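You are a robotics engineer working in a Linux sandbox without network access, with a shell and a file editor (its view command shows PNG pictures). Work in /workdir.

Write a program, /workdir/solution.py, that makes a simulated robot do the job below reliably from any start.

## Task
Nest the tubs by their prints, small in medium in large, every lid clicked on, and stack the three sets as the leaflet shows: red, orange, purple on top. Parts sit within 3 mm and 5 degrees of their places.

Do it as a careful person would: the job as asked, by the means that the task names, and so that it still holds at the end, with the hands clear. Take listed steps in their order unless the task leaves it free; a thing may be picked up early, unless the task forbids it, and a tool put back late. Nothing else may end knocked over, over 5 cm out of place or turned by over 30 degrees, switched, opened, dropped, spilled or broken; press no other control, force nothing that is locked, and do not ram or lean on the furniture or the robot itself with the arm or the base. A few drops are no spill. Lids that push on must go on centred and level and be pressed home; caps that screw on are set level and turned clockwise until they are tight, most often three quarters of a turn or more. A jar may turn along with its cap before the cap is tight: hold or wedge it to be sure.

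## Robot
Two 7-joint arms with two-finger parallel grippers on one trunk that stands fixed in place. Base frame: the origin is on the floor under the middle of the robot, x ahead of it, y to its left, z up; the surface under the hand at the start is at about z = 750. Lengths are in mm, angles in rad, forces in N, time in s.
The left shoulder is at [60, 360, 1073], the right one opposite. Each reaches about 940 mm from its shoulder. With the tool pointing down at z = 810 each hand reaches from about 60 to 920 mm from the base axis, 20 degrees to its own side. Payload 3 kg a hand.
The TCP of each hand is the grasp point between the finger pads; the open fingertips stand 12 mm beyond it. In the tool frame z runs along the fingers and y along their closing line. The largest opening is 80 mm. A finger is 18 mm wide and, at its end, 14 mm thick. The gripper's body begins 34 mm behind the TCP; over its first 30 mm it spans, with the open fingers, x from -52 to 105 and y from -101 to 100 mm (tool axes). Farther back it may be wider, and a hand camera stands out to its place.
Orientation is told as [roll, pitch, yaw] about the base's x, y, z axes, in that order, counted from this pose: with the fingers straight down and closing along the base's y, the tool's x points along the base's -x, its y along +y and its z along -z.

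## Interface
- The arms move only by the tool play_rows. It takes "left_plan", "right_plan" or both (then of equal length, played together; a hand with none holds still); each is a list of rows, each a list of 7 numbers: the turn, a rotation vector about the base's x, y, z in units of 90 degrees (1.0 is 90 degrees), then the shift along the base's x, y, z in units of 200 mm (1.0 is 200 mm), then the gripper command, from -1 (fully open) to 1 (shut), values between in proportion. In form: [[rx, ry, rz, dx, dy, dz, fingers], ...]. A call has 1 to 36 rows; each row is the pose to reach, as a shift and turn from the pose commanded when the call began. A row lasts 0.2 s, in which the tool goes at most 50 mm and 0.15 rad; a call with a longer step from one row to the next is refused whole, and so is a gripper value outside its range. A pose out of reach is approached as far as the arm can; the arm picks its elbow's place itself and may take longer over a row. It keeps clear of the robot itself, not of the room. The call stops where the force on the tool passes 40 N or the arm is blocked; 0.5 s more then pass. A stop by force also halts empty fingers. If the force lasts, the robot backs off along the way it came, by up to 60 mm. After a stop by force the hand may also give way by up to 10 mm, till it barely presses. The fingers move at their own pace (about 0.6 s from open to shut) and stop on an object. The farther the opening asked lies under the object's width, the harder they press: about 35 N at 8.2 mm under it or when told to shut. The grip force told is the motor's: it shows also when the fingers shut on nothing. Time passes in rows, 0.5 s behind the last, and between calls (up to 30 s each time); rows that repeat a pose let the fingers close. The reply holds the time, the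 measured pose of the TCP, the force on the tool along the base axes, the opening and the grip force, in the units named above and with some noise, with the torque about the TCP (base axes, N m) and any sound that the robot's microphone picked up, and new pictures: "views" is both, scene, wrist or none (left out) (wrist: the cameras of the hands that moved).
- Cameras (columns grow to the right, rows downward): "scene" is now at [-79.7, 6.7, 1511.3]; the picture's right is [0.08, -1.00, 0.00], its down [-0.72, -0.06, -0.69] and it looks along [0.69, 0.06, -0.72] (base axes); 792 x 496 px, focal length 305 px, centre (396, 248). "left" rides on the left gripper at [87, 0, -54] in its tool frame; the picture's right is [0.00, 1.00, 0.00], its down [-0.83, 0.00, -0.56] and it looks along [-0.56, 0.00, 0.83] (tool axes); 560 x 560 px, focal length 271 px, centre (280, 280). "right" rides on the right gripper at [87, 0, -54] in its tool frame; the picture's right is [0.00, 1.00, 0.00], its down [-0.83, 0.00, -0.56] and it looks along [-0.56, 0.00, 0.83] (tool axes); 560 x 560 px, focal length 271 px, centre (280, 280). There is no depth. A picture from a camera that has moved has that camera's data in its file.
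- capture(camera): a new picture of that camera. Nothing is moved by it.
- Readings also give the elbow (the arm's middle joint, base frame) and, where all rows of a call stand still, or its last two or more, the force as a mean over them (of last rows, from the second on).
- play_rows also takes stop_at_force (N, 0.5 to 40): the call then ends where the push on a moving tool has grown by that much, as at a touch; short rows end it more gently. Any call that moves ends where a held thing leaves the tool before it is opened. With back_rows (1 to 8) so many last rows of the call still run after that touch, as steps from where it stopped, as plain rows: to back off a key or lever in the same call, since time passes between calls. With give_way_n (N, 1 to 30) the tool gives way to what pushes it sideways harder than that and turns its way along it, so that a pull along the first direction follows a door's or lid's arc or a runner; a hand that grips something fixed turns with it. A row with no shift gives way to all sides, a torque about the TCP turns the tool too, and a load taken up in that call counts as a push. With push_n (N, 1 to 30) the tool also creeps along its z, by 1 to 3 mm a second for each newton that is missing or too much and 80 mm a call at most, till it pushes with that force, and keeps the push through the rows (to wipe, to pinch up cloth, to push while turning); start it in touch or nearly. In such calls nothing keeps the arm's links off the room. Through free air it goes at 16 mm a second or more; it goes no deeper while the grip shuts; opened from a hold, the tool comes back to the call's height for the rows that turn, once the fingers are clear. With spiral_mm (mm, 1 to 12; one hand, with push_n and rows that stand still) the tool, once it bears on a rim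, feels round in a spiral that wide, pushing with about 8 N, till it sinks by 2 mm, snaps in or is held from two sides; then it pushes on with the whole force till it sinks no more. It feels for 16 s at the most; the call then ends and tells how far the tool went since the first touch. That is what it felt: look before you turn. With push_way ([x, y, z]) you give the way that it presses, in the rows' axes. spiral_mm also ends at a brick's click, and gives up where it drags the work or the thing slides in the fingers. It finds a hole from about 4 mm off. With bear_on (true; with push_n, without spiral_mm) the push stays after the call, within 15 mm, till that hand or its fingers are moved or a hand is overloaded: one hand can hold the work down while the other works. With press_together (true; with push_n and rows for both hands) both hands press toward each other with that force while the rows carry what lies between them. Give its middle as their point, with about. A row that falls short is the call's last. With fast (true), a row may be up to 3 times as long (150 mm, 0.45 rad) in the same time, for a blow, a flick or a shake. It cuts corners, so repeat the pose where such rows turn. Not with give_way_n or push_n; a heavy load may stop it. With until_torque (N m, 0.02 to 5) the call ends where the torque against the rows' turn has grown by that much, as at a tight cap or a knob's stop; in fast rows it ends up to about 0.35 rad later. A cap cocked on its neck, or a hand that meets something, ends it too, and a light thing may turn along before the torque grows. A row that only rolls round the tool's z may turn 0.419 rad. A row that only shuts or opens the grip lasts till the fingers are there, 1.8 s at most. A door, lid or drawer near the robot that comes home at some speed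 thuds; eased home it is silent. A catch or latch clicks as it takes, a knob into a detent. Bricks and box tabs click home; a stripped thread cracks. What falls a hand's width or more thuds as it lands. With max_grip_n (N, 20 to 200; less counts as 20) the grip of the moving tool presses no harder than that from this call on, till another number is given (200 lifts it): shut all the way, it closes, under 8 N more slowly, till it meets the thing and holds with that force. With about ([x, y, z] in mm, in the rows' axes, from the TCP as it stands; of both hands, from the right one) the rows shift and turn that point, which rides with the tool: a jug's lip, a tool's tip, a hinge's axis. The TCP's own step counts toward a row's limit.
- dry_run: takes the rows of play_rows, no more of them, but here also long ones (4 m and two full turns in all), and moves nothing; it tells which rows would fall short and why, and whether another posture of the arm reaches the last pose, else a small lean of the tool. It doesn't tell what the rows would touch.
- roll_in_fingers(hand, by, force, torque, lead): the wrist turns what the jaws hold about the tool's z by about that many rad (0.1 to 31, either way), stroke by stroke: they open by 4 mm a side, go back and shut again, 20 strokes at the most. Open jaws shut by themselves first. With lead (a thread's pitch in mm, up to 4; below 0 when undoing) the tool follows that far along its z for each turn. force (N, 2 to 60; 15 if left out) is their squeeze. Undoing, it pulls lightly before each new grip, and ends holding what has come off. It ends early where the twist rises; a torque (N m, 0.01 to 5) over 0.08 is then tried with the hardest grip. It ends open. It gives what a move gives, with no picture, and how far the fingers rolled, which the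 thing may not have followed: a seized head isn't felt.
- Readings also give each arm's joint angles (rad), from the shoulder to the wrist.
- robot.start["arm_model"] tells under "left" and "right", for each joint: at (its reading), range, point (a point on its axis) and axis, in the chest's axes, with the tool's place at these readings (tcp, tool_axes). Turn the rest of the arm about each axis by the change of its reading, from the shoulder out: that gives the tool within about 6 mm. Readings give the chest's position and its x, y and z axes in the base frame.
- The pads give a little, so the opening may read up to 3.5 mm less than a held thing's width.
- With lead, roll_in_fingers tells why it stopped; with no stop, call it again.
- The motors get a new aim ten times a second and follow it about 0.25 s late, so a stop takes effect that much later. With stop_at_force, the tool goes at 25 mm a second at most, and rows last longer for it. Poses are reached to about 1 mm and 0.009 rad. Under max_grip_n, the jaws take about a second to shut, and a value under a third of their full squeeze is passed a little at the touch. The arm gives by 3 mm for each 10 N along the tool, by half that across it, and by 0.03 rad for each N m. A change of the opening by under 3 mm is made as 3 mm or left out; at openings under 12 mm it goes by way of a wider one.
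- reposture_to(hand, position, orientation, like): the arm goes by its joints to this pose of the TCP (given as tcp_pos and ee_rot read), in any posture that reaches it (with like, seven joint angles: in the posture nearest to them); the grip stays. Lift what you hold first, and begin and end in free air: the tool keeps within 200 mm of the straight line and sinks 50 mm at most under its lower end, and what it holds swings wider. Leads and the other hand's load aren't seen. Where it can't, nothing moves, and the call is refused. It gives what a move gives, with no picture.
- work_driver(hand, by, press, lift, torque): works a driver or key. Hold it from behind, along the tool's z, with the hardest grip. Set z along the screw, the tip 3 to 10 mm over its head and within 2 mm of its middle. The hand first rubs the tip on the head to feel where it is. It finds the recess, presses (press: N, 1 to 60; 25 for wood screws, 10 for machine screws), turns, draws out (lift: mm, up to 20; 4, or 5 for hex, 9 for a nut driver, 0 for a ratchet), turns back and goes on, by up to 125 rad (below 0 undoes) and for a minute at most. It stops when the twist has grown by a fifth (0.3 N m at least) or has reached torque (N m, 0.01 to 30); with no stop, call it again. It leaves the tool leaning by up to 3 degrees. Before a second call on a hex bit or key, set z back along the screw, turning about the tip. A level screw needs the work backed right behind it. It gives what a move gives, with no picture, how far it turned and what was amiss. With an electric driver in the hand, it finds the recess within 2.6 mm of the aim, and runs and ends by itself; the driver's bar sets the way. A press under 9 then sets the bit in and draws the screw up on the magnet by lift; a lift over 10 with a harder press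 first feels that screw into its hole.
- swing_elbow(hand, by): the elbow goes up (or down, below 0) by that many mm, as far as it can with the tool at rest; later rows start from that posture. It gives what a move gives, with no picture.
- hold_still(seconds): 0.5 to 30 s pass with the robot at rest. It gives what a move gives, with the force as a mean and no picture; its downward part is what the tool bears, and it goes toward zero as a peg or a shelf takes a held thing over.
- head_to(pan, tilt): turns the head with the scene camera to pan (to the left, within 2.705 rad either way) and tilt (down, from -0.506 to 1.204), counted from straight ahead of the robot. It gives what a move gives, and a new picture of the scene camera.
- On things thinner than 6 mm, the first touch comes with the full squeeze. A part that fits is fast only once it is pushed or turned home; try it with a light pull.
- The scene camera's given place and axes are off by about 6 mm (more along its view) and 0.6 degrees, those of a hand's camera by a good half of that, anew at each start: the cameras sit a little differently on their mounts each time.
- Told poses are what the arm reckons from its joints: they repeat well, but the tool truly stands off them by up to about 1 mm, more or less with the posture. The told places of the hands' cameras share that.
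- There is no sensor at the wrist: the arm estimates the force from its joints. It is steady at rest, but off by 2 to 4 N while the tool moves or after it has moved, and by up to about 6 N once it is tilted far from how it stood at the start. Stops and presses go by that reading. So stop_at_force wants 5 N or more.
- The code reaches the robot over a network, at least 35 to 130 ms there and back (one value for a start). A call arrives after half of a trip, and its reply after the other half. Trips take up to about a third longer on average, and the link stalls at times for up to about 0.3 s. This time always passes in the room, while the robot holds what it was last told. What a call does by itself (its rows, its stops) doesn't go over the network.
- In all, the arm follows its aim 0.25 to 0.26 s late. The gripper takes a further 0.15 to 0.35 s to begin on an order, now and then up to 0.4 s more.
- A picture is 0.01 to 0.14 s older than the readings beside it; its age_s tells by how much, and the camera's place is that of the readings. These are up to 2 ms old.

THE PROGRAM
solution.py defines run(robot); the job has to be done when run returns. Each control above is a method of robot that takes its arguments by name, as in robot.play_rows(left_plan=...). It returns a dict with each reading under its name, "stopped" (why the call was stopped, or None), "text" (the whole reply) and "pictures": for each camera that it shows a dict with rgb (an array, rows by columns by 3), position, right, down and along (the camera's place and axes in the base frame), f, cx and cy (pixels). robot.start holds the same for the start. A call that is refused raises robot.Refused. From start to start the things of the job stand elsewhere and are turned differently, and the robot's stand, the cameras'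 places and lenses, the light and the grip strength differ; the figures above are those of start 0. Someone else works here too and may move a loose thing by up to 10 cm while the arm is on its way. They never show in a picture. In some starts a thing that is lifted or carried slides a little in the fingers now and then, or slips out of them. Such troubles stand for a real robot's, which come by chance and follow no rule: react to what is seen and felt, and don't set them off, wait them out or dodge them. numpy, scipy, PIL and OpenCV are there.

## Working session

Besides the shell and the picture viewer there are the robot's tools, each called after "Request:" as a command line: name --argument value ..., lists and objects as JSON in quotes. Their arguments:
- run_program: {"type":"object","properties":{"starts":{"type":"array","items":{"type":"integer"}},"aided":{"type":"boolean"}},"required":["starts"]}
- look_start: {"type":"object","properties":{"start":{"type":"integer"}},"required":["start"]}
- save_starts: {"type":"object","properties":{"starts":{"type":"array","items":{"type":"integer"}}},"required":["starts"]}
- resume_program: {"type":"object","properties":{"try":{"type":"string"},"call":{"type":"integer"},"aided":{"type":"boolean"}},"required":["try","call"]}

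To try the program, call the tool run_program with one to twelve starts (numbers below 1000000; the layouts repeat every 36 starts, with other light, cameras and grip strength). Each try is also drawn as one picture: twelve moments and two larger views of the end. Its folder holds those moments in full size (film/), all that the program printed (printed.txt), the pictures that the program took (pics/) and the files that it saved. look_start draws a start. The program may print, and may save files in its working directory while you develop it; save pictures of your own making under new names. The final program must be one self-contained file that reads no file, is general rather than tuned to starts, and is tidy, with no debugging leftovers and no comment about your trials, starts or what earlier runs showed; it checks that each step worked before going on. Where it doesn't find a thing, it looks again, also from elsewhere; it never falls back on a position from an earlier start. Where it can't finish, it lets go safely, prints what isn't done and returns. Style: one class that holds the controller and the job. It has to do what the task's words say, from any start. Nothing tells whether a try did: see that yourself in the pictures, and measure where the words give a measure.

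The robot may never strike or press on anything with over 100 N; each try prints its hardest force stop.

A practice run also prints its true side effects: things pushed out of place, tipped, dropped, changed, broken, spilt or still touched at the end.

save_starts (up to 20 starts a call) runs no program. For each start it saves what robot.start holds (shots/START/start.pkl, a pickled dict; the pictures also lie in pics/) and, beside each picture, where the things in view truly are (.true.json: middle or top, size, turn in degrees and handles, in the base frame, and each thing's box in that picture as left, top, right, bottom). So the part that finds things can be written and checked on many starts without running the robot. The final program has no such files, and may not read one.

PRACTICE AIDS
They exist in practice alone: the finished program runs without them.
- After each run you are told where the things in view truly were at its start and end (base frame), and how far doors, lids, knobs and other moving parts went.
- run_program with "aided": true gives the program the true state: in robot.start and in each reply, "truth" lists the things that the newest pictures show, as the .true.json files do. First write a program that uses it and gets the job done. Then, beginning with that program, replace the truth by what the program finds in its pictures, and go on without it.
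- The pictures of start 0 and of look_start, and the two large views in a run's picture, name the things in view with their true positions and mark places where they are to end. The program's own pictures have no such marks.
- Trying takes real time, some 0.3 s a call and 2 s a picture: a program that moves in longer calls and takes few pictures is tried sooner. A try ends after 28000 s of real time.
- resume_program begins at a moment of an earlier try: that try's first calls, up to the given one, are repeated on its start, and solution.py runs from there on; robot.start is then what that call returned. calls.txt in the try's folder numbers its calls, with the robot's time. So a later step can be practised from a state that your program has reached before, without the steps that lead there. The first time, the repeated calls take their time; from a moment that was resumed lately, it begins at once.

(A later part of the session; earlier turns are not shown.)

```bash
cd /workdir && sed -n 1,480p solution.py
```

```text
"""Nest three sets of tubs, click their lids on and stack the sets.

The tubs and lids are wider than the jaws open, so they are held from inside, with the fingers
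spread. All places are measured with the hand cameras. Lengths are in mm; a part's `foot` is the
middle of its underside.
"""
import contextlib
import itertools
from types import SimpleNamespace

import cv2
import numpy as np
from scipy import ndimage, signal
from scipy.spatial import ConvexHull
from scipy.spatial.transform import Rotation

SIZES = ("large", "medium", "small")
COLOURS = ("red", "orange", "purple")                                  # from the bottom up
HUES = {"red": (-25, 8), "orange": (14, 45), "purple": (-105, -55)}    # degrees

TABLE = 750.0
TRAY = 5.0                   # a tray's floor above the table
TUB_HEIGHT = {"large": 68.0, "medium": 56.0, "small": 44.0}
TUB_RADIUS = {"large": 57.5, "medium": 47.9, "small": 36.3}
LID_RADIUS = {"large": 60.4, "medium": 50.65, "small": 38.95}
LID_HEIGHT = 9.5
LID_SKIRT = 7.2              # how far a clicked lid reaches down over the rim
LID_FLOOR = 5.3              # the floor of a lid's recess above its foot
TUB_FLOOR = 3.0              # a tub's floor above its foot
LIP = (0.5, 1.5)             # the middle of a tub's rolled rim, inward and down from its top edge

# The openings at which the backs of the fingers meet a part from inside.
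SPREAD = {"tub": {"large": 77.5, "medium": 57.4, "small": 33.9},
          "lid": {"large": 74.4, "medium": 54.3, "small": 30.3}}
SQUEEZE = 1.6
GRIP_BIAS = -0.6             # how far a gripped part's middle lies ahead of the told TCP
FINGERTIP = 12.0
HOVER = 1.8                  # how far the fingertips stay above the recess floor of a lid on a tray
LIFT = 28.0                  # how far a part is raised before the grip is checked
# A finger's pad and its slanted shank, outward from the pad's face and upward from the TCP.
FINGER = (((-1, -12), (14, -12), (14, 8), (-1, 12)), ((14, 6), (42, 34), (14, 34), (2, 12)))

SHOULDERS = {"left": np.array([60.0, 360.0]), "right": np.array([60.0, -360.0])}
SIDES = {"left": 1, "right": -1}
HIGH = 1030.0                # a TCP height that clears everything on the table
SURVEY = (("right", 490, -180), ("right", 720, -180), ("right", 720, -430), ("right", 490, -430),
          ("left", 490, 320), ("left", 490, 70), ("left", 720, 70), ("left", 720, 320),
          ("left", 720, 570), ("left", 490, 570))
# Yaw, pitch, distance beyond the tub and height above its rim.
CALIBRATION = ((0, 0, 70, 200), (-40, 0, 45, 130), (-80, 0, 45, 85), (0, 0, 45, 85), (0, 0, 0, 110),
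               (0, 20, -20, 100), (0, -20, 70, 110), (40, 0, 45, 130), (80, 0, 45, 85))

SEEN = 0.45                  # the least support of a fit that confirms a part where it is expected

ANGLES = np.linspace(0, 2 * np.pi, 72, endpoint=False)
AHEAD, LEFT, UP = np.eye(3)
FLAT = np.array([1.0, 1.0, 0.0])


# ---------------------------------------------------------------- geometry

def unit(v):
    return v / np.linalg.norm(v, axis=-1, keepdims=True)


def distance(a, b):
    """The distance between two points, seen from above."""
    return float(np.linalg.norm(a[:2] - b[:2]))


def spokes(angles=ANGLES):
    return np.stack([np.cos(angles), np.sin(angles), np.zeros_like(angles)], -1)


def turned(yaw=0.0, pitch=0.0):
    """A tool orientation, in degrees from pointing straight down."""
    return Rotation.from_euler("yz", [pitch, yaw], degrees=True)


def new_part(kind, size, colour=None, foot=None):
    return SimpleNamespace(kind=kind, size=size, colour=colour, foot=foot, clicked=False)


def name(part):
    return f"{part.size} {part.colour} {part.kind}"


def height(part):
    return TUB_HEIGHT[part.size] if part.kind == "tub" else LID_HEIGHT


def radius(part):
    return (TUB_RADIUS if part.kind == "tub" else LID_RADIUS)[part.size]


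def top(part):
    return part.foot[2] + height(part)


def gap(a, b):
    return distance(a.foot, b.foot) - radius(a) - radius(b)


def on_table(part):
    return part.foot[2] < TABLE + TRAY / 2


def spread(part):
    return SPREAD[part.kind][part.size]


def grip_height(part):
    """The TCP's height above the foot of a part held from inside."""
    return height(part) - 3.0 if part.kind == "tub" else LID_FLOOR + FINGERTIP


def hull_points(part, foot, margin=0.0):
    ring = spokes(ANGLES[::3]) * (radius(part) + margin)
    taper = 0.88 if part.kind == "tub" else 1.0
    return np.concatenate([foot + ring * taper - UP * margin, foot + ring + UP * (height(part) + margin)])


def hand_underside(tcp, turn):
    """Points on the underside of the gripper's body and its camera."""
    body = itertools.product(np.linspace(-52, 52, 9), np.linspace(-101, 101, 15), [34.0])
    camera = itertools.product(np.linspace(-105, -60, 4), np.linspace(-60, 60, 9), [34.0])
    return tcp + turn.apply(list(body) + list(camera))


def clearance(points, parts):
    """The least distance from the points to any of the parts."""
    least = np.inf
    for part in parts:
        beside = np.linalg.norm(points[:, :2] - part.foot[:2], axis=1) - radius(part)
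        least = min(least, np.maximum(beside, points[:, 2] - top(part)).min())
    return least


# ---------------------------------------------------------------- pictures

def make_view(picture, mount, tcp, turn, opening):
    """A hand camera's picture, with its pose corrected by `mount` and the hand masked out."""
    told = np.array([picture["right"], picture["down"], picture["along"]], float)
    rgb = cv2.GaussianBlur(np.asarray(picture["rgb"], np.float32), (0, 0), 0.6)
    rgb *= 100.0 / np.median(rgb.reshape(-1, 3), axis=0).clip(1)
    hsv = cv2.cvtColor(cv2.GaussianBlur(rgb, (0, 0), 0.8), cv2.COLOR_RGB2HSV)
    view = SimpleNamespace(
        rgb=rgb, grey=np.log(rgb.mean(2) + 10), hue=(hsv[..., 0] + 180) % 360 - 180, saturation=hsv[..., 1],
        f=picture["f"], middle=np.array([picture["cx"], picture["cy"]]) - 0.5,
        axes=Rotation.from_rotvec(mount[:3]).as_matrix() @ told,
        position=np.array(picture["position"]) + told.T @ mount[3:],
        free=np.ones(rgb.shape[:2], np.float32), tcp=tcp)
    for side in (-1, 1):
        for shape in FINGER:
            hide(view, tcp + turn.apply([(x, side * (opening / 2 + y), z) for x in (-10, 10) for y, z in shape]))
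    hide(view, tcp + turn.apply(list(itertools.product((-30, 36), (-110, 110), (30, 50)))))
    return view


def project(view, points):
    local = (points - view.position) @ view.axes.T
    return view.middle + view.f * local[..., :2] / np.maximum(local[..., 2:], 1.0)


def outline(view, points):
    """Mask of the pixels that the convex hull of the points covers."""
    mask = np.zeros(view.grey.shape, np.uint8)
    if ((points - view.position) @ view.axes[2]).min() > 1:
        pixels = project(view, points).clip(-5000, 5000).round().astype(np.int32)
        cv2.fillConvexPoly(mask, cv2.convexHull(pixels), 1)
    return mask > 0


def hide(view, points):
    view.free[outline(view, points)] = 0


def sample(view, image, points):
    pixels = project(view, points).astype(np.float32)
    shape = pixels.shape[:-1]
    pixels = pixels.reshape(shape[0], -1, 2)
    values = cv2.remap(image, pixels[..., 0], pixels[..., 1], cv2.INTER_LINEAR,
                       borderMode=cv2.BORDER_CONSTANT, borderValue=0)
    return values.reshape(shape)


def has_hue(view, colour):
    low, high = HUES[colour]
    return (view.hue > low) & (view.hue < high)


def tint(view, colour):
    """How strongly each pixel leans to a lid's colour, whatever its brightness."""
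    weights = {"red": (1, -1, 0), "orange": (0, 1.6, -1.6), "purple": (0, -1, 1)}[colour]
    return (view.rgb @ np.array(weights, np.float32)) / (view.rgb.max(2) + 10)


def edge_points(view, part, foot, angles):
    """Points on a tub's rim or a lid's outline, and the way across that line as seen."""
    out = spokes(angles)
    if part.kind == "tub":
        points = foot + out * (radius(part) - LIP[0]) + UP * (height(part) - LIP[1])
    else:
        points = foot + out * radius(part)
        facing = ((view.position - points) * out).sum(-1, keepdims=True) > 0
        points = points + UP * np.where(facing, 0.5, LID_HEIGHT - 1.5)
    across = unit(np.cross(points - view.position, np.cross(UP, out)))
    return points, across * np.sign((across * out).sum(-1, keepdims=True))


def edge_response(view, part, foot, offsets):
    """Evidence for the part's edge at each angle and at each offset across it."""
    step = offsets[1] - offsets[0]
    points, across = edge_points(view, part, foot, ANGLES[:, None] + np.linspace(-0.4, 0.4, 5) * ANGLES[1])
    strips = points[:, :, None] + across[:, :, None] * offsets[:, None]
    seen = sample(view, view.free, strips).min(1) > 0.99
    seen = ndimage.minimum_filter1d(seen, int(5 / step) | 1, axis=1)
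    if part.kind == "tub":
        profile = ndimage.gaussian_filter1d(sample(view, view.grey, strips).mean(1), 0.6 / step, axis=1)
        inner, outer = (profile - np.roll(profile, way * round(2.5 / step), 1) for way in (1, -1))
        bright, dark = (np.minimum((a + b) / 2, 2 * np.minimum(a, b)) for a, b in ((inner, outer), (-inner, -outer)))
        response = np.maximum(bright, 0.7 * dark) / 0.03
    else:
        profile = sample(view, tint(view, part.colour), strips).mean(1)
        response = -ndimage.gaussian_filter1d(profile, 0.6 / step, axis=1, order=1) / step / 0.04
    return response * seen, seen, across[:, 2]


def fit_part(view, part, foot, reach=5.0, depth=4.0):
    """Fit an upright part within `reach` sideways and `depth` in height of the given foot.
    Returns the fitted foot and its support: the share of the visible edge that agrees with it."""
    foot, step, rows = np.array(foot, float), 0.25, np.arange(len(ANGLES))
    span = 1.5 * reach + 0.5 * depth + 6
    offsets = np.arange(-span, span, step)
    response, seen, across = edge_response(view, part, foot, offsets)
    ray = foot + UP * height(part) - view.position
    lateral = np.arange(-reach, reach + 0.1)
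    shifts = np.array([np.array([x, y, 0]) + ray / ray[2] * z for x in lateral for y in lateral
                       for z in np.linspace(-depth, depth, 2 * int(depth / 2) + 1)])
    columns = np.round((shifts @ across.T - offsets[0]) / step).astype(int).clip(0, len(offsets) - 1)
    foot += shifts[np.argmax(np.tanh(response / 2).clip(0)[rows, columns].sum(1))]

    offsets = np.arange(-7, 7.01, step)
    for window in (2.5, 1.5, 1.5):
        response, seen, across = edge_response(view, part, foot, offsets)
        visible = seen[:, len(offsets) // 2]
        best = np.argmax(np.where(np.abs(offsets) <= window, response, -np.inf), 1)
        before, peak, after = (response[rows, best + k] for k in (-1, 0, 1))
        found = visible & (peak > 0.6) & (peak >= before) & (peak >= after)
        if found.sum() < 15:
            return foot, 0.0
        miss = offsets[best] + step * 0.5 * (after - before) / np.maximum(2 * peak - before - after, 1e-6)
        shift = np.zeros(3)
        for _ in range(8):
            error = miss - across @ shift
            weight = found * np.minimum(peak, 2) / (1 + (error / 0.35) ** 2)
            normal = across.T @ (across * weight[:, None]) + np.diag([0.02, 0.02, 0.02 if depth else 1e6])
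            shift = np.linalg.solve(normal, across.T @ (weight * miss))
        foot += shift
    return foot, (found & (np.abs(error) < 0.7)).sum() / max(visible.sum(), 0.6 * len(ANGLES))


def at_level(view, part, foot, level):
    """Slide a fitted foot along its line of sight to a known height."""
    ray = foot + UP * (height(part) - LIP[1]) - view.position
    return foot + ray / ray[2] * (level - foot[2])


def ground_grid(view, z):
    """A 1 mm grid on the plane z, round the spot that the camera looks down at."""
    drop = view.position[2] - z
    middle = view.position + view.axes[2] * 0.8 * drop
    span = np.arange(-1.0, 1.0, 1 / max(drop, 180)) * max(drop, 180)
    x, y = np.meshgrid(middle[0] + span, middle[1] + span, indexing="ij")
    return np.stack([x, y, np.full_like(x, z)], -1)


def spot(view, part, level):
    """Yield rough feet at which such a part may stand on the given level."""
    grid = ground_grid(view, level + (LID_FLOOR if part.kind == "lid" else height(part) - LIP[1]))
    vivid = view.saturation > 0.3
    if part.kind == "lid":
        mask = ndimage.binary_fill_holes(sample(view, has_hue(view, part.colour) * vivid * view.free, grid) > 0.5)
        score = cv2.distanceTransform(np.pad(mask, 1).astype(np.uint8), cv2.DIST_L2, 5)[1:-1, 1:-1].copy()
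        least, apart = radius(part) - 8, radius(part)
    else:
        plain = view.free * (cv2.dilate(vivid.astype(np.uint8), np.ones((7, 7))) == 0)
        valid = cv2.erode((sample(view, plain, grid) > 0.99).astype(np.float32), np.ones((7, 7)))
        flat = cv2.GaussianBlur(sample(view, view.grey, grid), (0, 0), 1.3)
        xx, yy, xy = (cv2.Sobel(flat, cv2.CV_32F, *order) / 4 for order in ((0, 2), (2, 0), (1, 1)))
        ridges = -(xx - yy + 2j * xy)
        ridges *= valid / (np.abs(ridges) + 0.01)
        span = np.arange(-int(radius(part)) - 4, int(radius(part)) + 5)
        around = span[:, None] + 1j * span[None, :]
        ring = np.exp(-0.5 * (np.abs(around) - radius(part) + LIP[0]) ** 2)
        score = signal.fftconvolve(ridges, ring * np.exp(-2j * np.angle(around)), "same").real / ring.sum()
        score, least, apart = score.astype(np.float32), 0.07, 25
    for _ in range(5):
        row, column = np.unravel_index(np.argmax(score), score.shape)
        if score[row, column] < least:
            return
        cv2.circle(score, (int(column), int(row)), int(apart), 0, -1)
        yield np.array([*grid[row, column, :2], level])


def sightings(view, part, level):
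    """Yield the fitted foot and its support wherever such a part stands on about that level."""
    for place in spot(view, part, level):
        foot, support = fit_part(view, part, place, depth=8)
        if support > 0.6 and abs(foot[2] - level) < 16:
            yield foot, support


def print_votes(view, tub, others):
    """Count the coloured pixels of a tub's print that speak for each set. The orange set shows
    oranges, the purple one grapes and the red one motifs of many colours."""
    region = outline(view, hull_points(tub, tub.foot)) & (view.free > 0) & (view.saturation > 0.17)
    for other in others:
        region &= ~outline(view, hull_points(other, other.foot, 4.0))
    orange, purple = ((region & has_hue(view, colour)).sum() for colour in COLOURS[1:])
    return np.array([region.sum() - orange - purple, orange, purple], float)


def share(votes, index):
    return votes[index] / (votes.sum() + 10)


def sight_parts(view):
    """All parts that stand upright on the table or on a tray in this view."""
    found, level = [], TABLE + TRAY / 2
    for kind, colour in [("lid", colour) for colour in COLOURS] + [("tub", None)]:
        for size in SIZES:
            for foot, support in sightings(view, new_part(kind, size, colour), level):
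                part = new_part(kind, size, colour)
                part.foot, part.support = at_level(view, part, foot, level), support
                if all(gap(part, other) > -8 for other in found):
                    found.append(part)
    for part in found:
        others = [other for other in found if other is not part]
        part.votes = print_votes(view, part, others) if part.kind == "tub" else np.zeros(3)
    return found


def merge_sightings(seen):
    """Join the sightings from several views into parts, the best supported first."""
    groups = []
    for part in sorted(seen, key=lambda part: -part.support):
        for group in groups:
            if name(group[0]) == name(part) and distance(group[0].foot, part.foot) < 25:
                group.append(part)
                break
        else:
            groups.append([part])
    parts = []
    for group in sorted(groups, key=lambda group: -sum(part.support ** 4 for part in group)):
        part = new_part(group[0].kind, group[0].size, group[0].colour, np.mean([p.foot for p in group], 0))
        part.votes = sum(p.votes for p in group)
        part.support = min(1.0, sum(p.support ** 4 for p in group))
        if all(gap(part, other) > -15 for other in parts):
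            parts.append(part)
    return parts


def likeness(first, second, part):
    """How well the edges of a held part agree in two views, from about 0 (gone) to 1 (unmoved)."""
    region = outline(first, hull_points(part, first.tcp - UP * grip_height(part)))
    region &= cv2.erode(first.free, np.ones((9, 9))) > 0
    edges = []
    for view in (first, second):
        grey = cv2.GaussianBlur(view.grey, (0, 0), 1.0)
        slope = (cv2.Sobel(grey, cv2.CV_32F, 1, 0) + 1j * cv2.Sobel(grey, cv2.CV_32F, 0, 1))[region]
        edges.append(unit(slope ** 2 / (np.abs(slope) ** 2 + 0.01)))
    return np.vdot(*edges).real


def solve_mount(views, rims, level):
    """The turn and shift of a camera on its mount under which all views agree on one point at the
    given height, and how far each view then still misses that point."""
    rows, values = [], []
    for view, rim in zip(views, rims):
        ray = unit(rim - view.position)
        trust = np.eye(3) - 0.75 * np.outer(ray, ray)
        lever = np.cross(np.eye(3), view.axes @ (rim - view.position))
        rows.append(trust @ np.hstack([view.axes.T @ lever, view.axes.T, -np.eye(3)[:, :2]]))
        values.append(trust @ (UP * level - rim))
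    rows, values = np.vstack(rows), np.hstack(values)
    solution = np.linalg.lstsq(rows, values, rcond=None)[0]
    return solution[:6], np.linalg.norm((rows @ solution - values).reshape(-1, 3), axis=1)


# ---------------------------------------------------------------- the controller

class TubStacker:
    """Drives the robot through the leaflet's 18 steps. A step that can't be done raises RuntimeError."""

    def __init__(self, robot):
        self.robot = robot
        self.reading = robot.start
        self.aim = {hand: self.pose(hand) for hand in SIDES}
        self.opening = {hand: 80.0 for hand in SIDES}
        self.mount = {hand: np.zeros(6) for hand in SIDES}
        self.height_error = {hand: 0.0 for hand in SIDES}   # of the told TCP, as felt on the table
        self.hand = "left"      # the hand at work; the other one is parked
        self.view = None        # the newest picture
        self.held = None
        self.grip_view = None   # the held part as it looked when it was gripped
        self.hang = None        # the held part's foot, from the TCP
        self.trim = np.zeros(3)  # a correction of the held lid's aim, after it has missed its rim
        self.snapped = False    # whether a lid was heard to click
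        self.area = None        # the sides of the area known to be free of other things
        self.loose = []         # parts that still lie about
        self.stack = []         # parts in place
        self.steps = [new_part(kind, size, colour) for colour in COLOURS
                      for kind, sizes in (("tub", SIZES), ("lid", SIZES[::-1])) for size in sizes]

    # ------------------------------------------------------------ moving

    def pose(self, hand):
        return (np.array(self.reading[f"{hand}_tcp_pos"], float),
                Rotation.from_euler("xyz", self.reading[f"{hand}_ee_rot"]))

    @property
    def tcp(self):
        return self.pose(self.hand)[0]

    @property
    def load(self):
        return self.reading[f"{self.hand}_contact_force"][2]

    def move(self, position=None, turn=None, opening=None, step=48.0, rest=0, fingers_first=False, **options):
        """Move the working hand in a straight line, `step` mm a row. Returns whether it was stopped."""
        hand = self.hand
        start, start_turn = self.aim[hand]
        position = start if position is None else position
        turn = start_turn if turn is None else turn
        if opening is not None:
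            self.opening[hand] = opening
        shift, swing = position - start, (turn * start_turn.inv()).as_rotvec()
        count = max(np.linalg.norm(shift) / step, np.linalg.norm(swing) / 0.14, 1)
        calls = int(np.ceil(count / 30))
        count = int(np.ceil(count / calls))
        row = np.concatenate([swing / (np.pi / 2), shift / 200]) / (calls * count)
        rows = [(row * i).tolist() + [1 - self.opening[hand] / 40] for i in range(0 if fingers_first else 1, count + 1)]
        for _ in range(calls):
            self.reading = self.robot.play_rows(**{f"{hand}_plan": rows + rows[-1:] * rest}, **options)
            self.snapped |= "snap" in self.reading["text"]
            if self.reading["stopped"]:
                break
        stopped = bool(self.reading["stopped"])
        astray = np.linalg.norm(self.tcp - position) > 15 and abs(self.load) < 10
        short = stopped or astray or "out of reach" in self.reading["text"]
        self.aim[hand] = self.pose(hand) if short else (position, turn)
        return stopped

    def shift(self, by, **options):
        return self.move(self.aim[self.hand][0] + by, **options)

    def lower_to(self, position, step=5.0, force=8.0):
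        """Go down to the position, trimming off the arm's present error, or until something is
        touched. Returns whether it was."""
        error = self.tcp - self.aim[self.hand][0]
        return self.move(position - 0.5 * FLAT * error, step=step, stop_at_force=force)

    def travel(self, position, turn, opening=None):
        """Go up, across and down to the position. Returns whether the hand got there."""
        start = self.aim[self.hand][0]
        level = max(start[2], min(position[2], HIGH + 40))
        legs = [(start * FLAT + UP * level, None, None)] if level > start[2] + 5 else []
        legs += [(position * FLAT + UP * level, turn, opening)] if level > position[2] + 5 else []
        stopped = any(self.move(*leg) for leg in legs + [(position, turn, opening)])
        return not stopped and np.linalg.norm(self.tcp - position) < 6

    def park(self):
        self.travel(np.array([400.0, SIDES[self.hand] * 450, HIGH + 30]), turned())

    def untwist(self):
        """Bring a twisted upper arm back to its first posture: the arm's errors change with the posture."""
        joints = f"{self.hand}_joint angles"
        if abs(self.reading[joints][2]) > 0.9:
            self.park()
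```

```bash
cd /workdir && sed -n 480,981p solution.py
```

```text
            self.park()
            with contextlib.suppress(self.robot.Refused):
                self.reading = self.robot.reposture_to(hand=self.hand, position=self.tcp.tolist(),
                                                       orientation=[0.0, 0.0, 0.0], like=self.robot.start[joints])
                self.aim[self.hand] = self.pose(self.hand)

    def use(self, hand):
        if hand != self.hand:
            self.park()
            self.hand = hand

    def use_nearer_hand(self, part):
        self.use(min(SIDES, key=lambda hand: distance(SHOULDERS[hand], part.foot)))

    def grasp_turn(self, part):
        """The yaw at which the gripper's body best clears the other parts and stays over the free area."""
        others = [other for other in self.loose + self.stack if other is not part]

        def cost(yaw):
            points = hand_underside(part.foot + UP * grip_height(part), turned(yaw))
            overhang = (points[:, :2] @ self.area[:, :2].T + self.area[:, 2]).max()
            return 10 * max(0, 14 - clearance(points, others)) + max(0, overhang - 10) + abs(yaw) / 15

        return turned(min(range(-90, 91, 18), key=cost))

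    # ------------------------------------------------------------ looking

    def look(self):
        hand = self.hand
        picture = self.robot.capture(camera=hand)["pictures"][hand]
        self.view = make_view(picture, self.mount[hand], *self.pose(hand), self.opening[hand])
        return self.view

    def sight_loose(self, x, y):
        """The loose parts seen from high above a spot, or from as near to it as the hand reaches."""
        out = np.array([x, y]) - SHOULDERS[self.hand]
        x, y = SHOULDERS[self.hand] + unit(out) * min(np.linalg.norm(out), 740)
        self.travel(np.array([x, y, HIGH]), turned(), 80.0)
        view = self.look()
        for part in self.stack:
            hide(view, hull_points(part, part.foot, 6.0))
        return sight_parts(view)

    def survey(self):
        """Find all 18 parts."""
        seen = []
        for dx, dy in ((0, 0), (-70, 50), (40, -60)):
            for hand, x, y in SURVEY:
                self.use(hand)
                seen += self.sight_loose(x + dx, y + dy)
            self.identify(merge_sightings(seen))
            missing = [name(part) for part in self.steps if part.foot is None]
            if not missing:
                self.loose = list(self.steps)
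                corners = [hull_points(part, part.foot)[:, :2] for part in self.loose]
                self.area = ConvexHull(np.vstack(corners + list(SHOULDERS.values()))).equations
                return
        raise RuntimeError("can't find the " + ", ".join(missing))

    def identify(self, found):
        """Give the tubs of each size to the sets, once two of their three prints are plain to see,
        and give each step its part's place."""
        for size in SIZES:
            tubs = [part for part in found if (part.kind, part.size) == ("tub", size)]
            best = max(itertools.permutations(tubs, len(COLOURS)), default=(), key=lambda order: sum(
                tub.support * (0.5 + share(tub.votes, i)) for i, tub in enumerate(order)))
            if sum(share(tub.votes, i) > 0.6 for i, tub in enumerate(best)) >= 2:
                for tub, colour in zip(best, COLOURS):
                    tub.colour = colour
        for part in self.steps:
            part.foot = next((other.foot for other in found if name(other) == name(part)), None)

    def search(self, part):
        """Find a loose part again: from above its last place, round that, and then all over the table."""
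        last = part.foot
        near = [(self.hand, last[0] + x, last[1] + y) for x, y in ((10, 0), (-80, 90), (-80, -90), (70, 0))]
        for hand, x, y in near + list(SURVEY):
            self.use(hand)
            for found in sorted(self.sight_loose(x, y), key=lambda found: distance(found.foot, last)):
                if self.is_same(found, part):
                    part.foot = found.foot
                    return
        raise RuntimeError(f"can't find the {name(part)}")

    def is_same(self, found, part):
        """Whether a sighting shows this part: by its colour or print, or else by where the others are."""
        if (found.kind, found.size) != (part.kind, part.size):
            return False
        if part.kind == "lid":
            return found.colour == part.colour
        twins = [other for other in self.loose if (other.kind, other.size) == (part.kind, part.size)]
        if any(twin is not part and distance(twin.foot, found.foot) < 25 for twin in twins):
            return False
        if found.votes.max() > 40 + 3 * np.median(found.votes):
            return COLOURS[found.votes.argmax()] == part.colour
        return min(twins, key=lambda twin: distance(twin.foot, found.foot)) is part

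    def calibrate(self, base):
        """Find how the working hand's camera sits on its mount, from views all round the base tub."""
        rim = UP * (height(base) - LIP[1])
        for _ in range(3):
            self.untwist()
            self.search(base)
            views, rims = [], []
            for yaw, pitch, beyond, above in CALIBRATION:
                self.move(base.foot + rim + UP * above + turned(yaw).apply(AHEAD * beyond), turned(yaw, pitch))
                view = self.look()
                foot, support = fit_part(view, base, base.foot, reach=14, depth=14)
                if support > 0.65:
                    views.append(view)
                    rims.append(foot + rim)
            while len(views) >= len(CALIBRATION) - 2:
                mount, misses = solve_mount(views, rims, TABLE + rim[2])
                if misses.max() < 1.0:
                    self.mount[self.hand] = mount
                    return
                del views[misses.argmax()], rims[misses.argmax()]
        raise RuntimeError(f"can't calibrate the {self.hand} camera")

    def measure_loose(self, part):
        """Refine a loose part's place from where the hand is. Returns whether it is seen there."""
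        foot, support = fit_part(self.look(), part, part.foot, reach=14, depth=8)
        if support > SEEN:
            part.foot = foot
        return support > SEEN

    def view_stack(self, middle, summit):
        beyond, above = {"tub": (80, 235), "lid": (68, 155)}[self.held.kind] if self.held else (55, 140)
        self.travel(middle * FLAT + AHEAD * beyond + UP * (summit + above), turned())
        view = self.look()
        if self.held:
            hide(view, hull_points(self.held, view.tcp - UP * grip_height(self.held), 3.0))
        return view

    def find_stack(self, outer, summit):
        """Look down on the stack, and round about if it was moved, and update its place from that of
        its widest top part. Returns the view."""
        for offset in (0, 0, 75, 0, -75, 0, 0):
            view = self.view_stack(outer.foot + AHEAD * offset, summit)
            fits = [fit_part(view, outer, outer.foot, reach=8)]
            if fits[0][1] < SEEN:
                fits = [fit for fit in sightings(view, outer, outer.foot[2]) if distance(fit[0], outer.foot) < 130]
            if fits:
                foot = fits[0][0]
                moved = (foot if outer.kind == "tub" else at_level(view, outer, foot, outer.foot[2])) - outer.foot
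                for part in self.stack + [outer] * (outer not in self.stack):
                    part.foot = part.foot + moved
                if offset == 0 and np.linalg.norm(moved) < 12:
                    self.measure_open_tubs(view)
                    return view
        raise RuntimeError("can't find the stack")

    def measure_open_tubs(self, view):
        """Update the places of the inner tubs that have no lid yet."""
        for tub in self.stack:
            if tub.kind == "tub" and tub.size != "large" and not self.member("lid", tub.size, tub.colour).clicked:
                foot, support = fit_part(view, tub, tub.foot, depth=0)
                if support > 0.7:
                    tub.foot = foot

    def still_held(self):
        """Look whether the held part is still in the fingers, and whether a lid has slid in them."""
        view, part = self.look(), self.held
        if part.kind == "tub":
            return likeness(self.grip_view, view, part) > 0.27
        expected = view.tcp - UP * grip_height(part)
        foot, support = fit_part(view, part, expected, reach=3)
        if support < SEEN or np.linalg.norm(foot - expected) > 8:
            return False
        hang = self.pose(self.hand)[1].inv().apply(foot - view.tcp)
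        if support > 0.8 and distance(hang, self.hang) > 2.2:
            self.hang = hang
        elif support > 0.8:
            self.hang[0] = 0.8 * hang[0]    # only this way is the picture surer than the fingers
        return True

    # ------------------------------------------------------------ the base tub

    def choose_site(self, base):
        """A free spot in front of the other parts, within easy reach of both arms."""
        others = [part for part in self.loose if part is not base]
        front = min(part.foot[0] for part in others)

        def cost(site):
            room = min(distance(site, part.foot) - radius(part) for part in others)
            return 5 * max(0, 175 - room) - site[0] + 0.3 * abs(site[1])

        return min((np.array([x, y, TABLE]) for x in np.arange(front - 100, front + 100, 10)
                    for y in range(-100, 101, 10)), key=cost)

    def fetch_base(self, base):
        """Bring the large red tub, which stands too far off to be reached from above, to a free spot.
        It is pinched by its near wall, with the hand leaning outward."""
        site = self.choose_site(base)
        for standoff in (100, 75, 125, 85, 110):
            self.use_nearer_hand(base)
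            out = unit(np.append(base.foot[:2] - SHOULDERS[self.hand], 0))
            heading = np.degrees(np.arctan2(out[1], out[0]))
            slant = np.interp(distance(base.foot, SHOULDERS[self.hand]), (915, 975), (20, 40))
            leaning, upright = (turned(heading, -lean) * turned(90 * SIDES[self.hand]) for lean in (slant, 7))
            back, wall = leaning.apply(UP), UP * (height(base) - 6) - out * (radius(base) - 3.5)
            self.travel(base.foot + wall + back * standoff, leaning, 30.0)
            if self.measure_loose(base):
                base.foot = at_level(self.view, base, base.foot, TABLE)
                self.move(base.foot + wall + back * 35)
                if not self.move(base.foot + wall, step=5, stop_at_force=8):
                    self.carry_base(base, site, wall, upright)
                self.move(opening=28.0, rest=2, max_grip_n=200)
                self.shift(back * 50, step=12)
            self.search(base)
            if distance(base.foot, site) < 40:
                return
        raise RuntimeError(f"can't fetch the {name(base)}")

    def carry_base(self, base, site, wall, turn):
        """Pinch the tub and carry it to the site, just above whatever is in the way."""
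        way = np.linspace(base.foot, site, 30)
        level = 18 + max([TABLE + 12] + [top(part) for part in self.loose if part is not base and min(
            distance(place, part.foot) for place in way) < radius(part) + radius(base) + 25])
        self.move(opening=0.0, rest=6, max_grip_n=20)
        for place, pose, step in ((way[2], None, 12), (way[4], turn, 20), (site, turn, 30)):
            pinching = self.reading[f"{self.hand}_grip_width"] > 1.2
            if not pinching or self.move(place * FLAT + UP * level + wall, pose, step=step):
                break
        base.foot = (self.tcp - wall) * FLAT + UP * TABLE
        if self.reading[f"{self.hand}_grip_width"] > 1.2 and not self.lower_to(base.foot + wall + UP * 12):
            self.lower_to(base.foot + wall - UP * 8, step=1.5, force=6)

    # ------------------------------------------------------------ picking

    def grip(self, part, hover=False):
        """Put the fingers into the part below them and spread them. Returns whether they went in.
        In a lid they feel for the floor of its shallow recess, or with `hover` they stop just above
        it and lift the lid as soon as they hold it."""
        grasp = part.foot + UP * grip_height(part)
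        if self.lower_to(grasp + UP * (7 if part.kind == "lid" else 0)):
            return False
        if hover:
            level = TABLE + TRAY + grip_height(part) + self.height_error[self.hand] + HOVER
            self.lower_to(grasp * FLAT + UP * level, step=1.4, force=5)
        elif part.kind == "lid":
            if not self.lower_to(grasp - UP * 6, step=1.4, force=5):
                return False
            if on_table(part):
                self.height_error[self.hand] = np.clip(self.tcp[2] - TABLE - grip_height(part), -1.8, 1.2)
            if part.clicked:
                self.ease_up(0.8)
        if hover:
            self.shift(UP * LIFT, opening=spread(part) + SQUEEZE, step=10, fingers_first=True)
        else:
            self.move(opening=spread(part) + SQUEEZE, rest=2)
        if part.kind == "lid" and not part.clicked:
            self.hang = -UP * (grip_height(part) + self.height_error[self.hand])
        else:
            self.hang = AHEAD * GRIP_BIAS - UP * (self.tcp[2] - part.foot[2])
        self.held, self.trim = part, np.zeros(3)
        return True

    def ease_up(self, by):
        """Rise by at least that much: fingertips that move while they bear on a lid drag it along."""
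        level = self.tcp[2] + by
        for step in [by + 0.3] + [0.4] * 8:
            self.shift(UP * step, rest=2)
            if self.tcp[2] >= level:
                return

    def release(self):
        """Let go gently, since a jolt shifts the tubs inside, and draw the fingers out."""
        part, self.held = self.held, None
        if part.kind == "lid" and part.size != "large":
            self.ease_up(0.5)
        self.move(opening=spread(part) - 2.2, rest=2)
        self.shift(UP * 2.5, rest=1)
        self.move(opening=spread(part) - 8, rest=1)
        self.shift(UP * 20, step=8)

    def pick(self, part):
        """Pick up a loose part, wherever it is by now. A lid that is held against a tray can jump away,
        so the first attempts go by sight alone and only the later ones by touch."""
        for attempt in range(6):
            self.use_nearer_hand(part)
            self.untwist()
            self.travel(part.foot * FLAT + UP * (top(part) + 110), self.grasp_turn(part), spread(part) - 14)
            if self.measure_loose(part):
                self.move(part.foot * FLAT + UP * (top(part) + 45))
                self.lower_to(part.foot * FLAT + UP * (top(part) + 22))
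                foot, support = fit_part(self.look(), part, part.foot, depth=0)
                unmoved, by_touch = support > SEEN and distance(foot, part.foot) < 2, attempt >= 3
                hover = part.kind == "lid" and not on_table(part) and not by_touch
                if (unmoved or by_touch) and self.grip(part, hover):
                    self.grip_view = self.look() if part.kind == "tub" else None
                    lifted = part.foot + UP * (grip_height(part) + LIFT)
                    if not self.move(lifted, step=10) and self.still_held():
                        return
                    self.put_back()
            self.search(part)
        raise RuntimeError(f"can't pick up the {name(part)}")

    def put_back(self):
        """Set the held part down where it came from."""
        grasp = self.held.foot + UP * grip_height(self.held)
        if distance(self.tcp, grasp) > 20:
            self.travel(grasp * FLAT + UP * (HIGH + 20), self.grasp_turn(self.held))
            self.move(grasp + UP * 80)
        self.lower_to(grasp + UP * 3)
        self.release()

    # ------------------------------------------------------------ placing

    def member(self, kind, size, colour):
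        return next(part for part in self.steps if name(part) == name(new_part(kind, size, colour)))

    def outer(self, part):
        """The widest part on top of the stack when this one is added."""
        if (part.kind, part.size) == ("tub", "large"):
            return self.stack[-1]
        return self.member("tub", "large", part.colour)

    def summit(self):
        return max(top(part) for part in self.stack)

    def seat(self, part):
        """Where the part's foot belongs: a tub's in the middle of the part before it, a lid's on its tub.
        An inner lid has to pass the outer tub's rim, and once it is on, its tub is centred by it."""
        tub = self.member("tub", part.size, part.colour)
        below = self.steps[self.steps.index(tub) - 1]
        if part is tub:
            return below.foot + UP * (LID_FLOOR if below.kind == "lid" else TUB_FLOOR)
        if part.size == "large":
            middle = part.foot if part.clicked else tub.foot
        else:
            room = 0 if part.clicked else radius(below) - radius(part) - 4.5
            middle = below.foot + (tub.foot - below.foot) * room / max(room, distance(tub.foot, below.foot), 1)
        return FLAT * middle + UP * (top(tub) - LID_SKIRT)

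    def rest(self, part):
        """How far the held part is above its seat."""
        return (self.tcp + self.hang - self.seat(part))[2]

    def set_down(self, part):
        """Lower the held part until something bears it. Returns whether that is at or near its seat."""
        goal = self.seat(part) - self.hang + self.trim
        touched = self.rest(part) > 12 and self.lower_to(goal + UP * 9)
        touched = touched or self.lower_to(goal - UP * 5, step=1.4, force=6)
        return touched and self.rest(part) < 10

    def bear_down(self, spot, unloaded, force):
        """Push down on the spot, a little harder each time, up to that force or a lid's click."""
        for _ in range(14):
            if self.snapped or self.load - unloaded > force:
                return
            if self.shift(0.5 * FLAT * (spot - self.tcp) - UP * 2.0, step=1.0):
                return

    def ease_off(self, spot):
        self.move(spot * FLAT + UP * (self.tcp[2] + 0.5), step=4)

    def press_on(self, lid):
        """Press the held lid home. If it rides on the rim instead, the hand's roll tells on which side."""
        spot, turn = self.pose(self.hand)
        self.bear_down(spot, self.load, 30)
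        roll = (self.pose(self.hand)[1] * turn.inv()).as_rotvec()[0]
        self.ease_off(spot)
        lid.clicked = self.snapped or self.rest(lid) < 1.2
        if lid.clicked:
            self.hang[0], self.trim = GRIP_BIAS, np.zeros(3)
        elif abs(roll) > 0.01:
            self.trim = self.trim + LEFT * np.sign(roll)

    def twist_in(self):
        """Work the held tub's foot down into a lid's recess, which it fits tightly."""
        spot, unloaded = self.tcp, self.load
        for yaw in (8, -8, 8, -8, 8, 0):
            self.bear_down(spot, unloaded, 11)
            self.move(turn=turned(yaw))
        self.ease_off(spot)

    def centre(self, part):
        """Lift the held part a little and set it down again until it lands in the middle of its seat."""
        for tolerance in (0.5, 0.7, 0.9, 1.2):
            self.shift(UP * 6, step=3)
            self.move((self.seat(part) - self.hang) * FLAT + UP * self.aim[self.hand][0][2], step=3)
            if not self.set_down(part):
                return False
            if distance(self.tcp + self.hang, self.seat(part)) < tolerance:
                break
        return True

    def make_fast(self, part):
        """Finish what setting the part down began. Returns whether it then feels seated."""
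        self.snapped = False
        if part.kind == "lid" and not part.clicked:
            self.press_on(part)
            if part.clicked and part.size != "large":
                self.centre(part)
        elif part.kind == "tub" and part.size == "large" and self.rest(part) < 6:
            self.twist_in()
        return self.rest(part) < 2.5 and (part.kind == "tub" or part.clicked)

    def bring(self, part):
        """Carry the held part to the stack and seat it. Returns whether that worked."""
        for _ in range(4):
            self.find_stack(self.outer(part), self.summit())
            self.travel(self.seat(part) * FLAT + UP * (self.summit() + 12 + grip_height(part)), turned())
            seen = self.still_held()
            if self.set_down(part) and (self.make_fast(part) or part.clicked or part.kind == "tub"):
                return True
            self.shift(UP * 15, step=4)
            if not seen:
                break
        return False

    def leave(self, part):
        """Let go of a part that was set down, and note where it should be."""
        part.foot = FLAT * (self.tcp + self.hang) + UP * (self.seat(part)[2] + max(0, self.rest(part)))
        self.release()

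    def inspect(self, part):
        """Look at a part on top of the stack and update its place. Returns whether it is there."""
        outer, summit = self.outer(part), max(self.summit(), top(part))
        before = outer.foot
        covers = (part.kind, part.size) == ("lid", "large")
        view = self.view_stack(part.foot, summit) if covers else self.find_stack(outer, summit)
        foot, support = fit_part(view, part, part.foot + outer.foot - before, reach=12, depth=6)
        if support < 0.6:
            return False
        level = self.seat(part)[2]
        if foot[2] < level + 2.5:
            part.foot = at_level(view, part, foot, level)
        else:
            part.foot, part.clicked = foot, False
        return True

    def set_again(self, part):
        """Grip a part on top of the stack and seat it once more."""
        self.travel(part.foot * FLAT + UP * (max(self.summit(), top(part)) + 25), turned(), spread(part) - 8)
        if self.grip(part):
            if self.centre(part):
                self.make_fast(part)
            self.leave(part)

    def true_up(self, part):
        """Check a part just set on the stack, and grip and set it again until it sits right.
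        Returns False if it isn't on the stack at all."""
        closest = 1.6 if part.kind == "tub" else 1.0 if part.size == "small" else 1.2
        for tolerance in (1.0, 1.1, 1.4, 1.7, 2.0, 2.5):
            if not self.inspect(part):
                return False
            error = np.linalg.norm(part.foot - self.seat(part))
            if error < max(tolerance, closest) and (part.kind == "tub" or part.clicked):
                print(f"The {name(part)} is in place, {error:.1f} mm from its seat.")
                return True
            self.set_again(part)
        raise RuntimeError(f"can't seat the {name(part)}")

    def add(self, part):
        """One step of the leaflet."""
        for _ in range(4):
            self.pick(part)
            origin = part.foot
            if self.bring(part):
                self.leave(part)
            else:
                self.put_back()
                part.foot = self.seat(part)
            if self.true_up(part):
                self.loose.remove(part)
                self.stack.append(part)
                return
            part.foot, part.clicked = origin, False
            self.search(part)
        raise RuntimeError(f"can't place the {name(part)}")

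    # ------------------------------------------------------------ the job

    def start_stack(self, base):
        self.fetch_base(base)
        for hand in sorted(SIDES, key=lambda hand: hand != self.hand):
            self.use(hand)
            self.calibrate(base)
        base.foot = base.foot * FLAT + UP * TABLE
        self.loose.remove(base)
        self.stack.append(base)

    def run(self):
        try:
            self.survey()
            self.start_stack(self.steps[0])
            for part in self.steps[1:]:
                self.add(part)
        except (RuntimeError, self.robot.Refused) as error:
            print(f"Stopped: {error}. Not in place:", ", ".join(name(part) for part in self.steps[len(self.stack):]))
        else:
            print("All three sets are nested, closed and stacked.")
        with contextlib.suppress(self.robot.Refused):
            if self.held:
                self.put_back()
            self.park()


def run(robot):
    TubStacker(robot).run()
```

```bash
cd /workdir && ls runs/036_start5043 runs/036_start5043/film && cat runs/036_start5043/printed.txt | tail -60 && cat src/z_debug.py && cat rel.py
```

```text
runs/036_start5043:
calls.txt
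film
film.png
pics
printed.txt
solution.py

runs/036_start5043/film:
00_0s.png
01_36s.png
02_72s.png
03_113s.png
04_158s.png
05_220s.png
06_272s.png
07_374s.png
08_516s.png
09_638s.png
10_749s.png
11_869s.png
The medium red tub is in place, 0.6 mm from its seat.
The small red tub is in place, 1.1 mm from its seat.
The small red lid is in place, 0.7 mm from its seat.
The medium red lid is in place, 0.6 mm from its seat.
The large red lid is in place, 0.0 mm from its seat.
The large orange tub is in place, 0.5 mm from its seat.
The medium orange tub is in place, 1.5 mm from its seat.
The small orange tub is in place, 0.6 mm from its seat.
The small orange lid is in place, 0.8 mm from its seat.
The medium orange lid is in place, 1.0 mm from its seat.
The large orange lid is in place, 0.0 mm from its seat.
The large purple tub is in place, 1.4 mm from its seat.
The medium purple tub is in place, 0.4 mm from its seat.
The small purple tub is in place, 0.5 mm from its seat.
The small purple lid is in place, 0.5 mm from its seat.
The medium purple lid is in place, 1.0 mm from its seat.
The large purple lid is in place, 0.0 mm from its seat.
All three sets are nested, closed and stacked.


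# ---- practice-only logging
import sys, time, pickle, traceback
_LOG = open("log.txt", "w")
np.set_printoptions(precision=2, suppress=True, linewidth=200)
def _log(*a):
    print(*a, file=_LOG); _LOG.flush()
_VIEWS = []
def _truth_name(p):
    if p.kind == "lid": return f"{p.size} lid" if p.colour == "red" else f"{p.size} {p.colour} lid"
    return f"{p.size} " + {"red": "printed", "orange": "orange print", "purple": "grape print", None: "?"}[p.colour] + " tub"
class _Spy:
    def __init__(s, r): s.r = r; s.start = r.start; s.Refused = r.Refused; s.n = 0; s.truth = {}; s.t = 0; s.p = 0
    def __getattr__(s, k):
        def f(**kw):
            o = getattr(s.r, k)(**kw); s.n += 1
            if k == "capture":
                s.truth = {t["name"]: t for t in o.get("truth", [])}
                s.p += 1; _log(f"  #{s.n} capture pic{s.p}")
            else:
                h = kw.get("hand") or ("right" if "right_plan" in kw else "left"); s.t = o["time"]
                extra = [l for l in o["text"].split("\n") if l.startswith(("heard", "note", "fell", "short")) or "short" in l]
                _log(f"  #{s.n} t={o['time']:.0f} {h[0]} {o[h+'_tcp_pos']} {o[h+'_ee_rot']} F{o[h+'_contact_force']} w{o[h+'_grip_width']} {o[h+'_grip_force']} q{np.array(o[h+'_joint angles'][:3])}", k * (k != "play_rows"),
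                     (o["stopped"] or "")[:70], *[e[:150] for e in extra])
            s.stackline(o)
            return o
        return f
    def stackline(s, o):
        T = {t["name"]: t for t in o.get("truth", [])}
        b = T.get("large printed tub")
        if not b: return
        line = []
        for c in COLOURS:
            for kind, sizes in (("tub", SIZES), ("lid", SIZES[::-1])):
                for size in sizes:
                    t = T.get(_truth_name(new_part(kind, size, c)))
                    if t and np.hypot(*np.subtract(t["centre"][:2], b["centre"][:2])) < 30:
                        line.append("%s%s%s(%d,%d,%d|%d t%d y%d)" % (c[0], size[0].upper(), kind[0], *t["centre"], t["foot_top_z"][1] - t["foot_top_z"][0], t["tilt"], t["yaw"]))
        line = " ".join(line)
        if line != getattr(s, "last", None): _log("       TRUTH", line)
        s.last = line
_fit = fit_part
_SPY = None
def fit_part(view, part, foot, *a, **k):
    r = _fit(view, part, foot, *a, **k)
    if sys._getframe(1).f_code.co_name != "sightings":
        t = _SPY.truth.get(_truth_name(part))
        _log("     fit", name(part), "from", np.array(foot), "->", r[0], round(r[1], 2), ("TRUE", t["centre"][:2], t["foot_top_z"], t["tilt"]) if t else "")
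    return r
_lk = likeness
def likeness(*a):
    r = _lk(*a); _log("     likeness", name(a[2]), round(float(r), 2)); return r
_sm = solve_mount
def solve_mount(*a):
    r = _sm(*a); _log("     misses", r[1]); return r
def _wrap(n):
    f = getattr(TubStacker, n)
    def g(self, *a, **k):
        _log(n, *[name(x) if hasattr(x, "kind") else "" for x in a])
        r = f(self, *a, **k)
        _log(" ", n, "=>", r.as_euler("xyz", degrees=True).round() if isinstance(r, Rotation) else '' if hasattr(r, 'grey') else r)
        if n == "calibrate": _log("   mount", self.hand, self.mount[self.hand].tolist())
        if n in ("set_down", "make_fast"):
            self._rest = self.rest(a[0]); _log("     landed", self.tcp + self.hang - self.seat(a[0]))
        if n == "still_held": _log("     hang", self.hang)
        if n == "inspect": _log("SUM", name(a[0]), self.hand, "seen" if r else "NOT SEEN", "rest %.1f" % getattr(self, "_rest", 99), "clicked" * bool(a[0].clicked), "to seat", a[0].foot - self.seat(a[0]), "to base", (a[0].foot - self.stack[0].foot)[:2], "base z %.1f" % self.stack[0].foot[2], "t", _SPY.t)
        if n == "survey": _log([(name(p), p.foot.round()[:2].tolist()) for p in self.steps])
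        return r
    setattr(TubStacker, n, g)
for _n in "survey calibrate search fetch_base choose_site grasp_turn pick set_down set_again press_on twist_in centre make_fast add inspect leave bring put_back true_up carry_base find_stack still_held".split():
    if hasattr(TubStacker, _n): _wrap(_n)
def run(robot):
    global _SPY
    _SPY = _Spy(robot)
    job = TubStacker(_SPY)
    try:
        job.run()
    except Exception:
        traceback.print_exc(file=sys.stdout)
    print("calls", _SPY.n, "time", _SPY.t, "cpu", round(time.process_time()))
import re,sys
last={}; call=''; step=''
for l in open(sys.argv[1]+'/log.txt'):
    if l.startswith('  #'): call=l.split()[0]
    elif re.match(r'^(add|press_on|centre|leave|twist_in|set_down|reset|grip)',l): step=l.strip()
    if 'TRUTH' not in l: continue
    P={m[0]:tuple(map(int,m[1:])) for m in re.findall(r'(\w{3})\((-?\d+),(-?\d+),(-?\d+)\|(\d+) t(\d+)',l)}
    for c in 'rop':
        if all(c+k in P for k in ('Lt','Mt','St')) and abs(P[c+'St'][2]-P[c+'Mt'][2])<5 and (c+'Ml' in P or c=='p'):
            S,M,L=(P[c+k] for k in ('St','Mt','Lt')); B=P['rLt']
            r=((S[0]-M[0],S[1]-M[1]),(M[0]-L[0],M[1]-L[1]),(L[0]-B[0],L[1]-B[1]))
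            if c not in last or max(abs(a-b) for a,b in zip(r[0],last[c][0]))>=int(sys.argv[2]):
                print(call,c,'S-M',r[0],'M-L',r[1],'L-B',r[2],'|',step); last[c]=r
            last[c+'end']=r,P[c+'Lt']
for c in 'rop': print(c,'end',last.get(c+'end'))
```

View /workdir/runs/036_start5043/film.png

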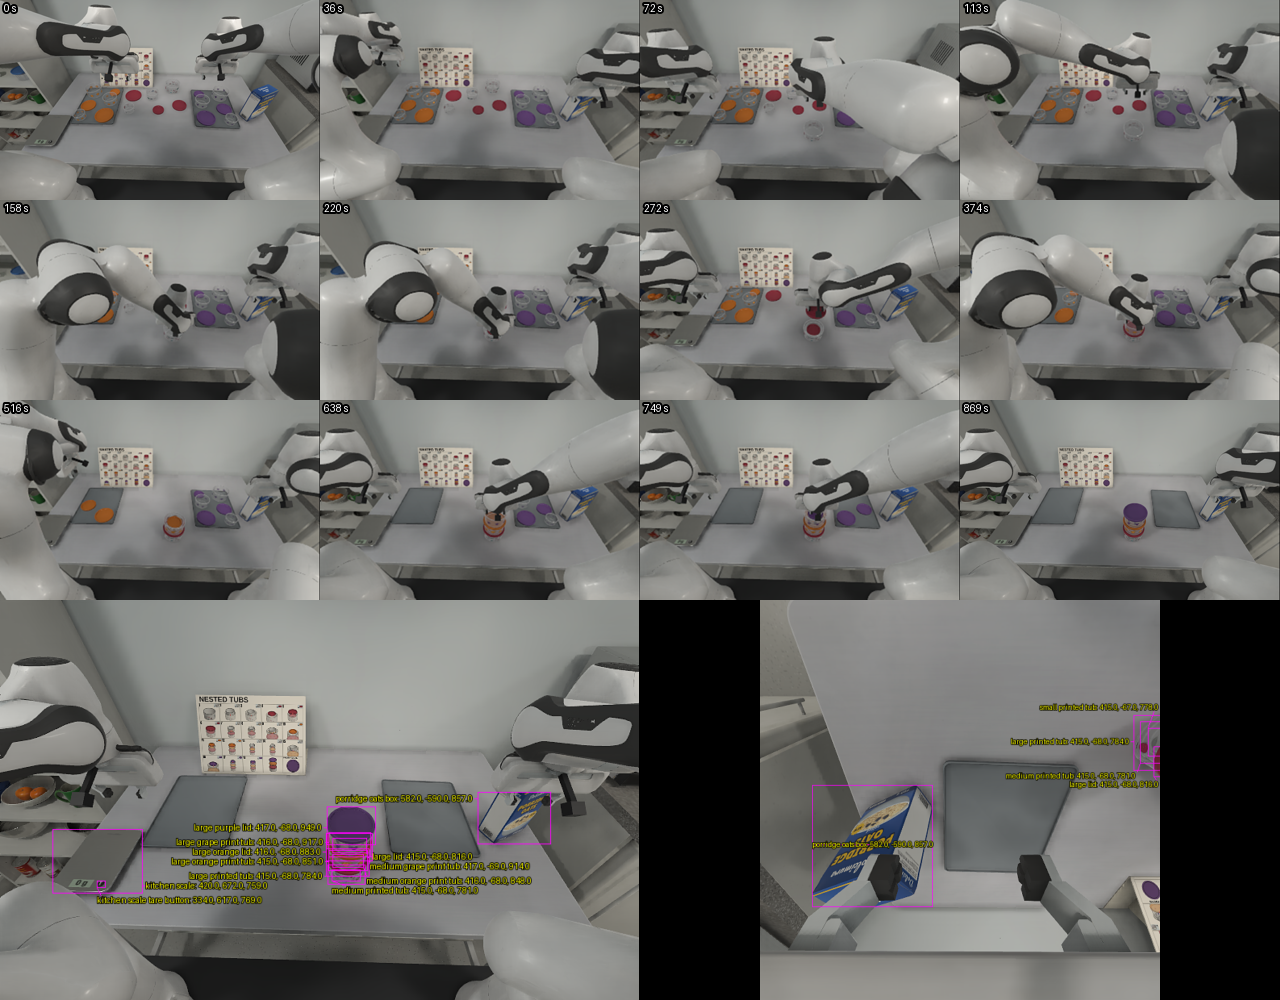

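```bash
cd /workdir && wc -l runs/036_start5043/calls.txt && sed -n 330,420p runs/036_start5043/calls.txt | cut -c1-260
```

```text
674 runs/036_start5043/calls.txt
330 434.1 s play_rows
331 434.2 s capture
332 436.1 s play_rows
333 439.3 s play_rows
334 439.5 s capture
335 441.3 s play_rows
336 443.5 s play_rows
337 443.6 s capture
338 446.9 s play_rows
339 450.0 s play_rows
340 451.6 s play_rows
341 452.6 s play_rows
342 453.9 s play_rows
343 455.1 s play_rows
344 456.4 s play_rows
345 457.4 s play_rows
346 457.5 s capture
347 460.8 s play_rows
348 462.2 s play_rows
349 462.4 s capture
350 463.5 s play_rows
351 465.1 s play_rows
352 465.3 s capture
353 466.4 s play_rows
354 468.0 s play_rows
355 470.0 s play_rows
356 470.8 s play_rows
357 470.9 s capture
358 472.8 s play_rows
359 476.4 s play_rows
360 476.5 s capture
361 477.6 s play_rows
362 479.6 s play_rows
363 479.8 s capture
364 481.7 s play_rows
365 483.8 s play_rows
366 484.8 s play_rows
367 486.1 s play_rows
368 487.3 s play_rows
369 488.5 s play_rows
370 489.8 s play_rows
371 491.0 s play_rows
372 492.0 s play_rows
373 493.1 s play_rows
374 493.9 s play_rows
375 495.9 s play_rows
376 496.9 s play_rows
377 497.7 s play_rows
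378 499.9 s play_rows
379 501.1 s play_rows
380 502.4 s play_rows
381 504.0 s play_rows
382 505.1 s play_rows
383 506.5 s play_rows
384 507.7 s play_rows
385 509.7 s play_rows
386 511.5 s play_rows
387 511.6 s capture
388 515.8 s play_rows
389 517.2 s play_rows
390 517.3 s capture
391 518.6 s play_rows
392 521.0 s play_rows
393 521.1 s capture
394 522.2 s play_rows
395 523.9 s play_rows
396 525.7 s play_rows
397 526.5 s play_rows
398 526.7 s capture
399 528.4 s play_rows
400 531.6 s play_rows
401 531.7 s capture
402 532.8 s play_rows
403 534.0 s play_rows
404 534.2 s capture
405 535.7 s play_rows
406 537.7 s play_rows
407 538.7 s play_rows
408 539.9 s play_rows
409 541.2 s play_rows
410 542.4 s play_rows
411 543.6 s play_rows
412 544.9 s play_rows
413 546.1 s play_rows
414 547.3 s play_rows
415 548.4 s play_rows
416 549.2 s play_rows
417 551.0 s play_rows
418 552.0 s play_rows
419 552.9 s play_rows
420 555.0 s play_rows
```

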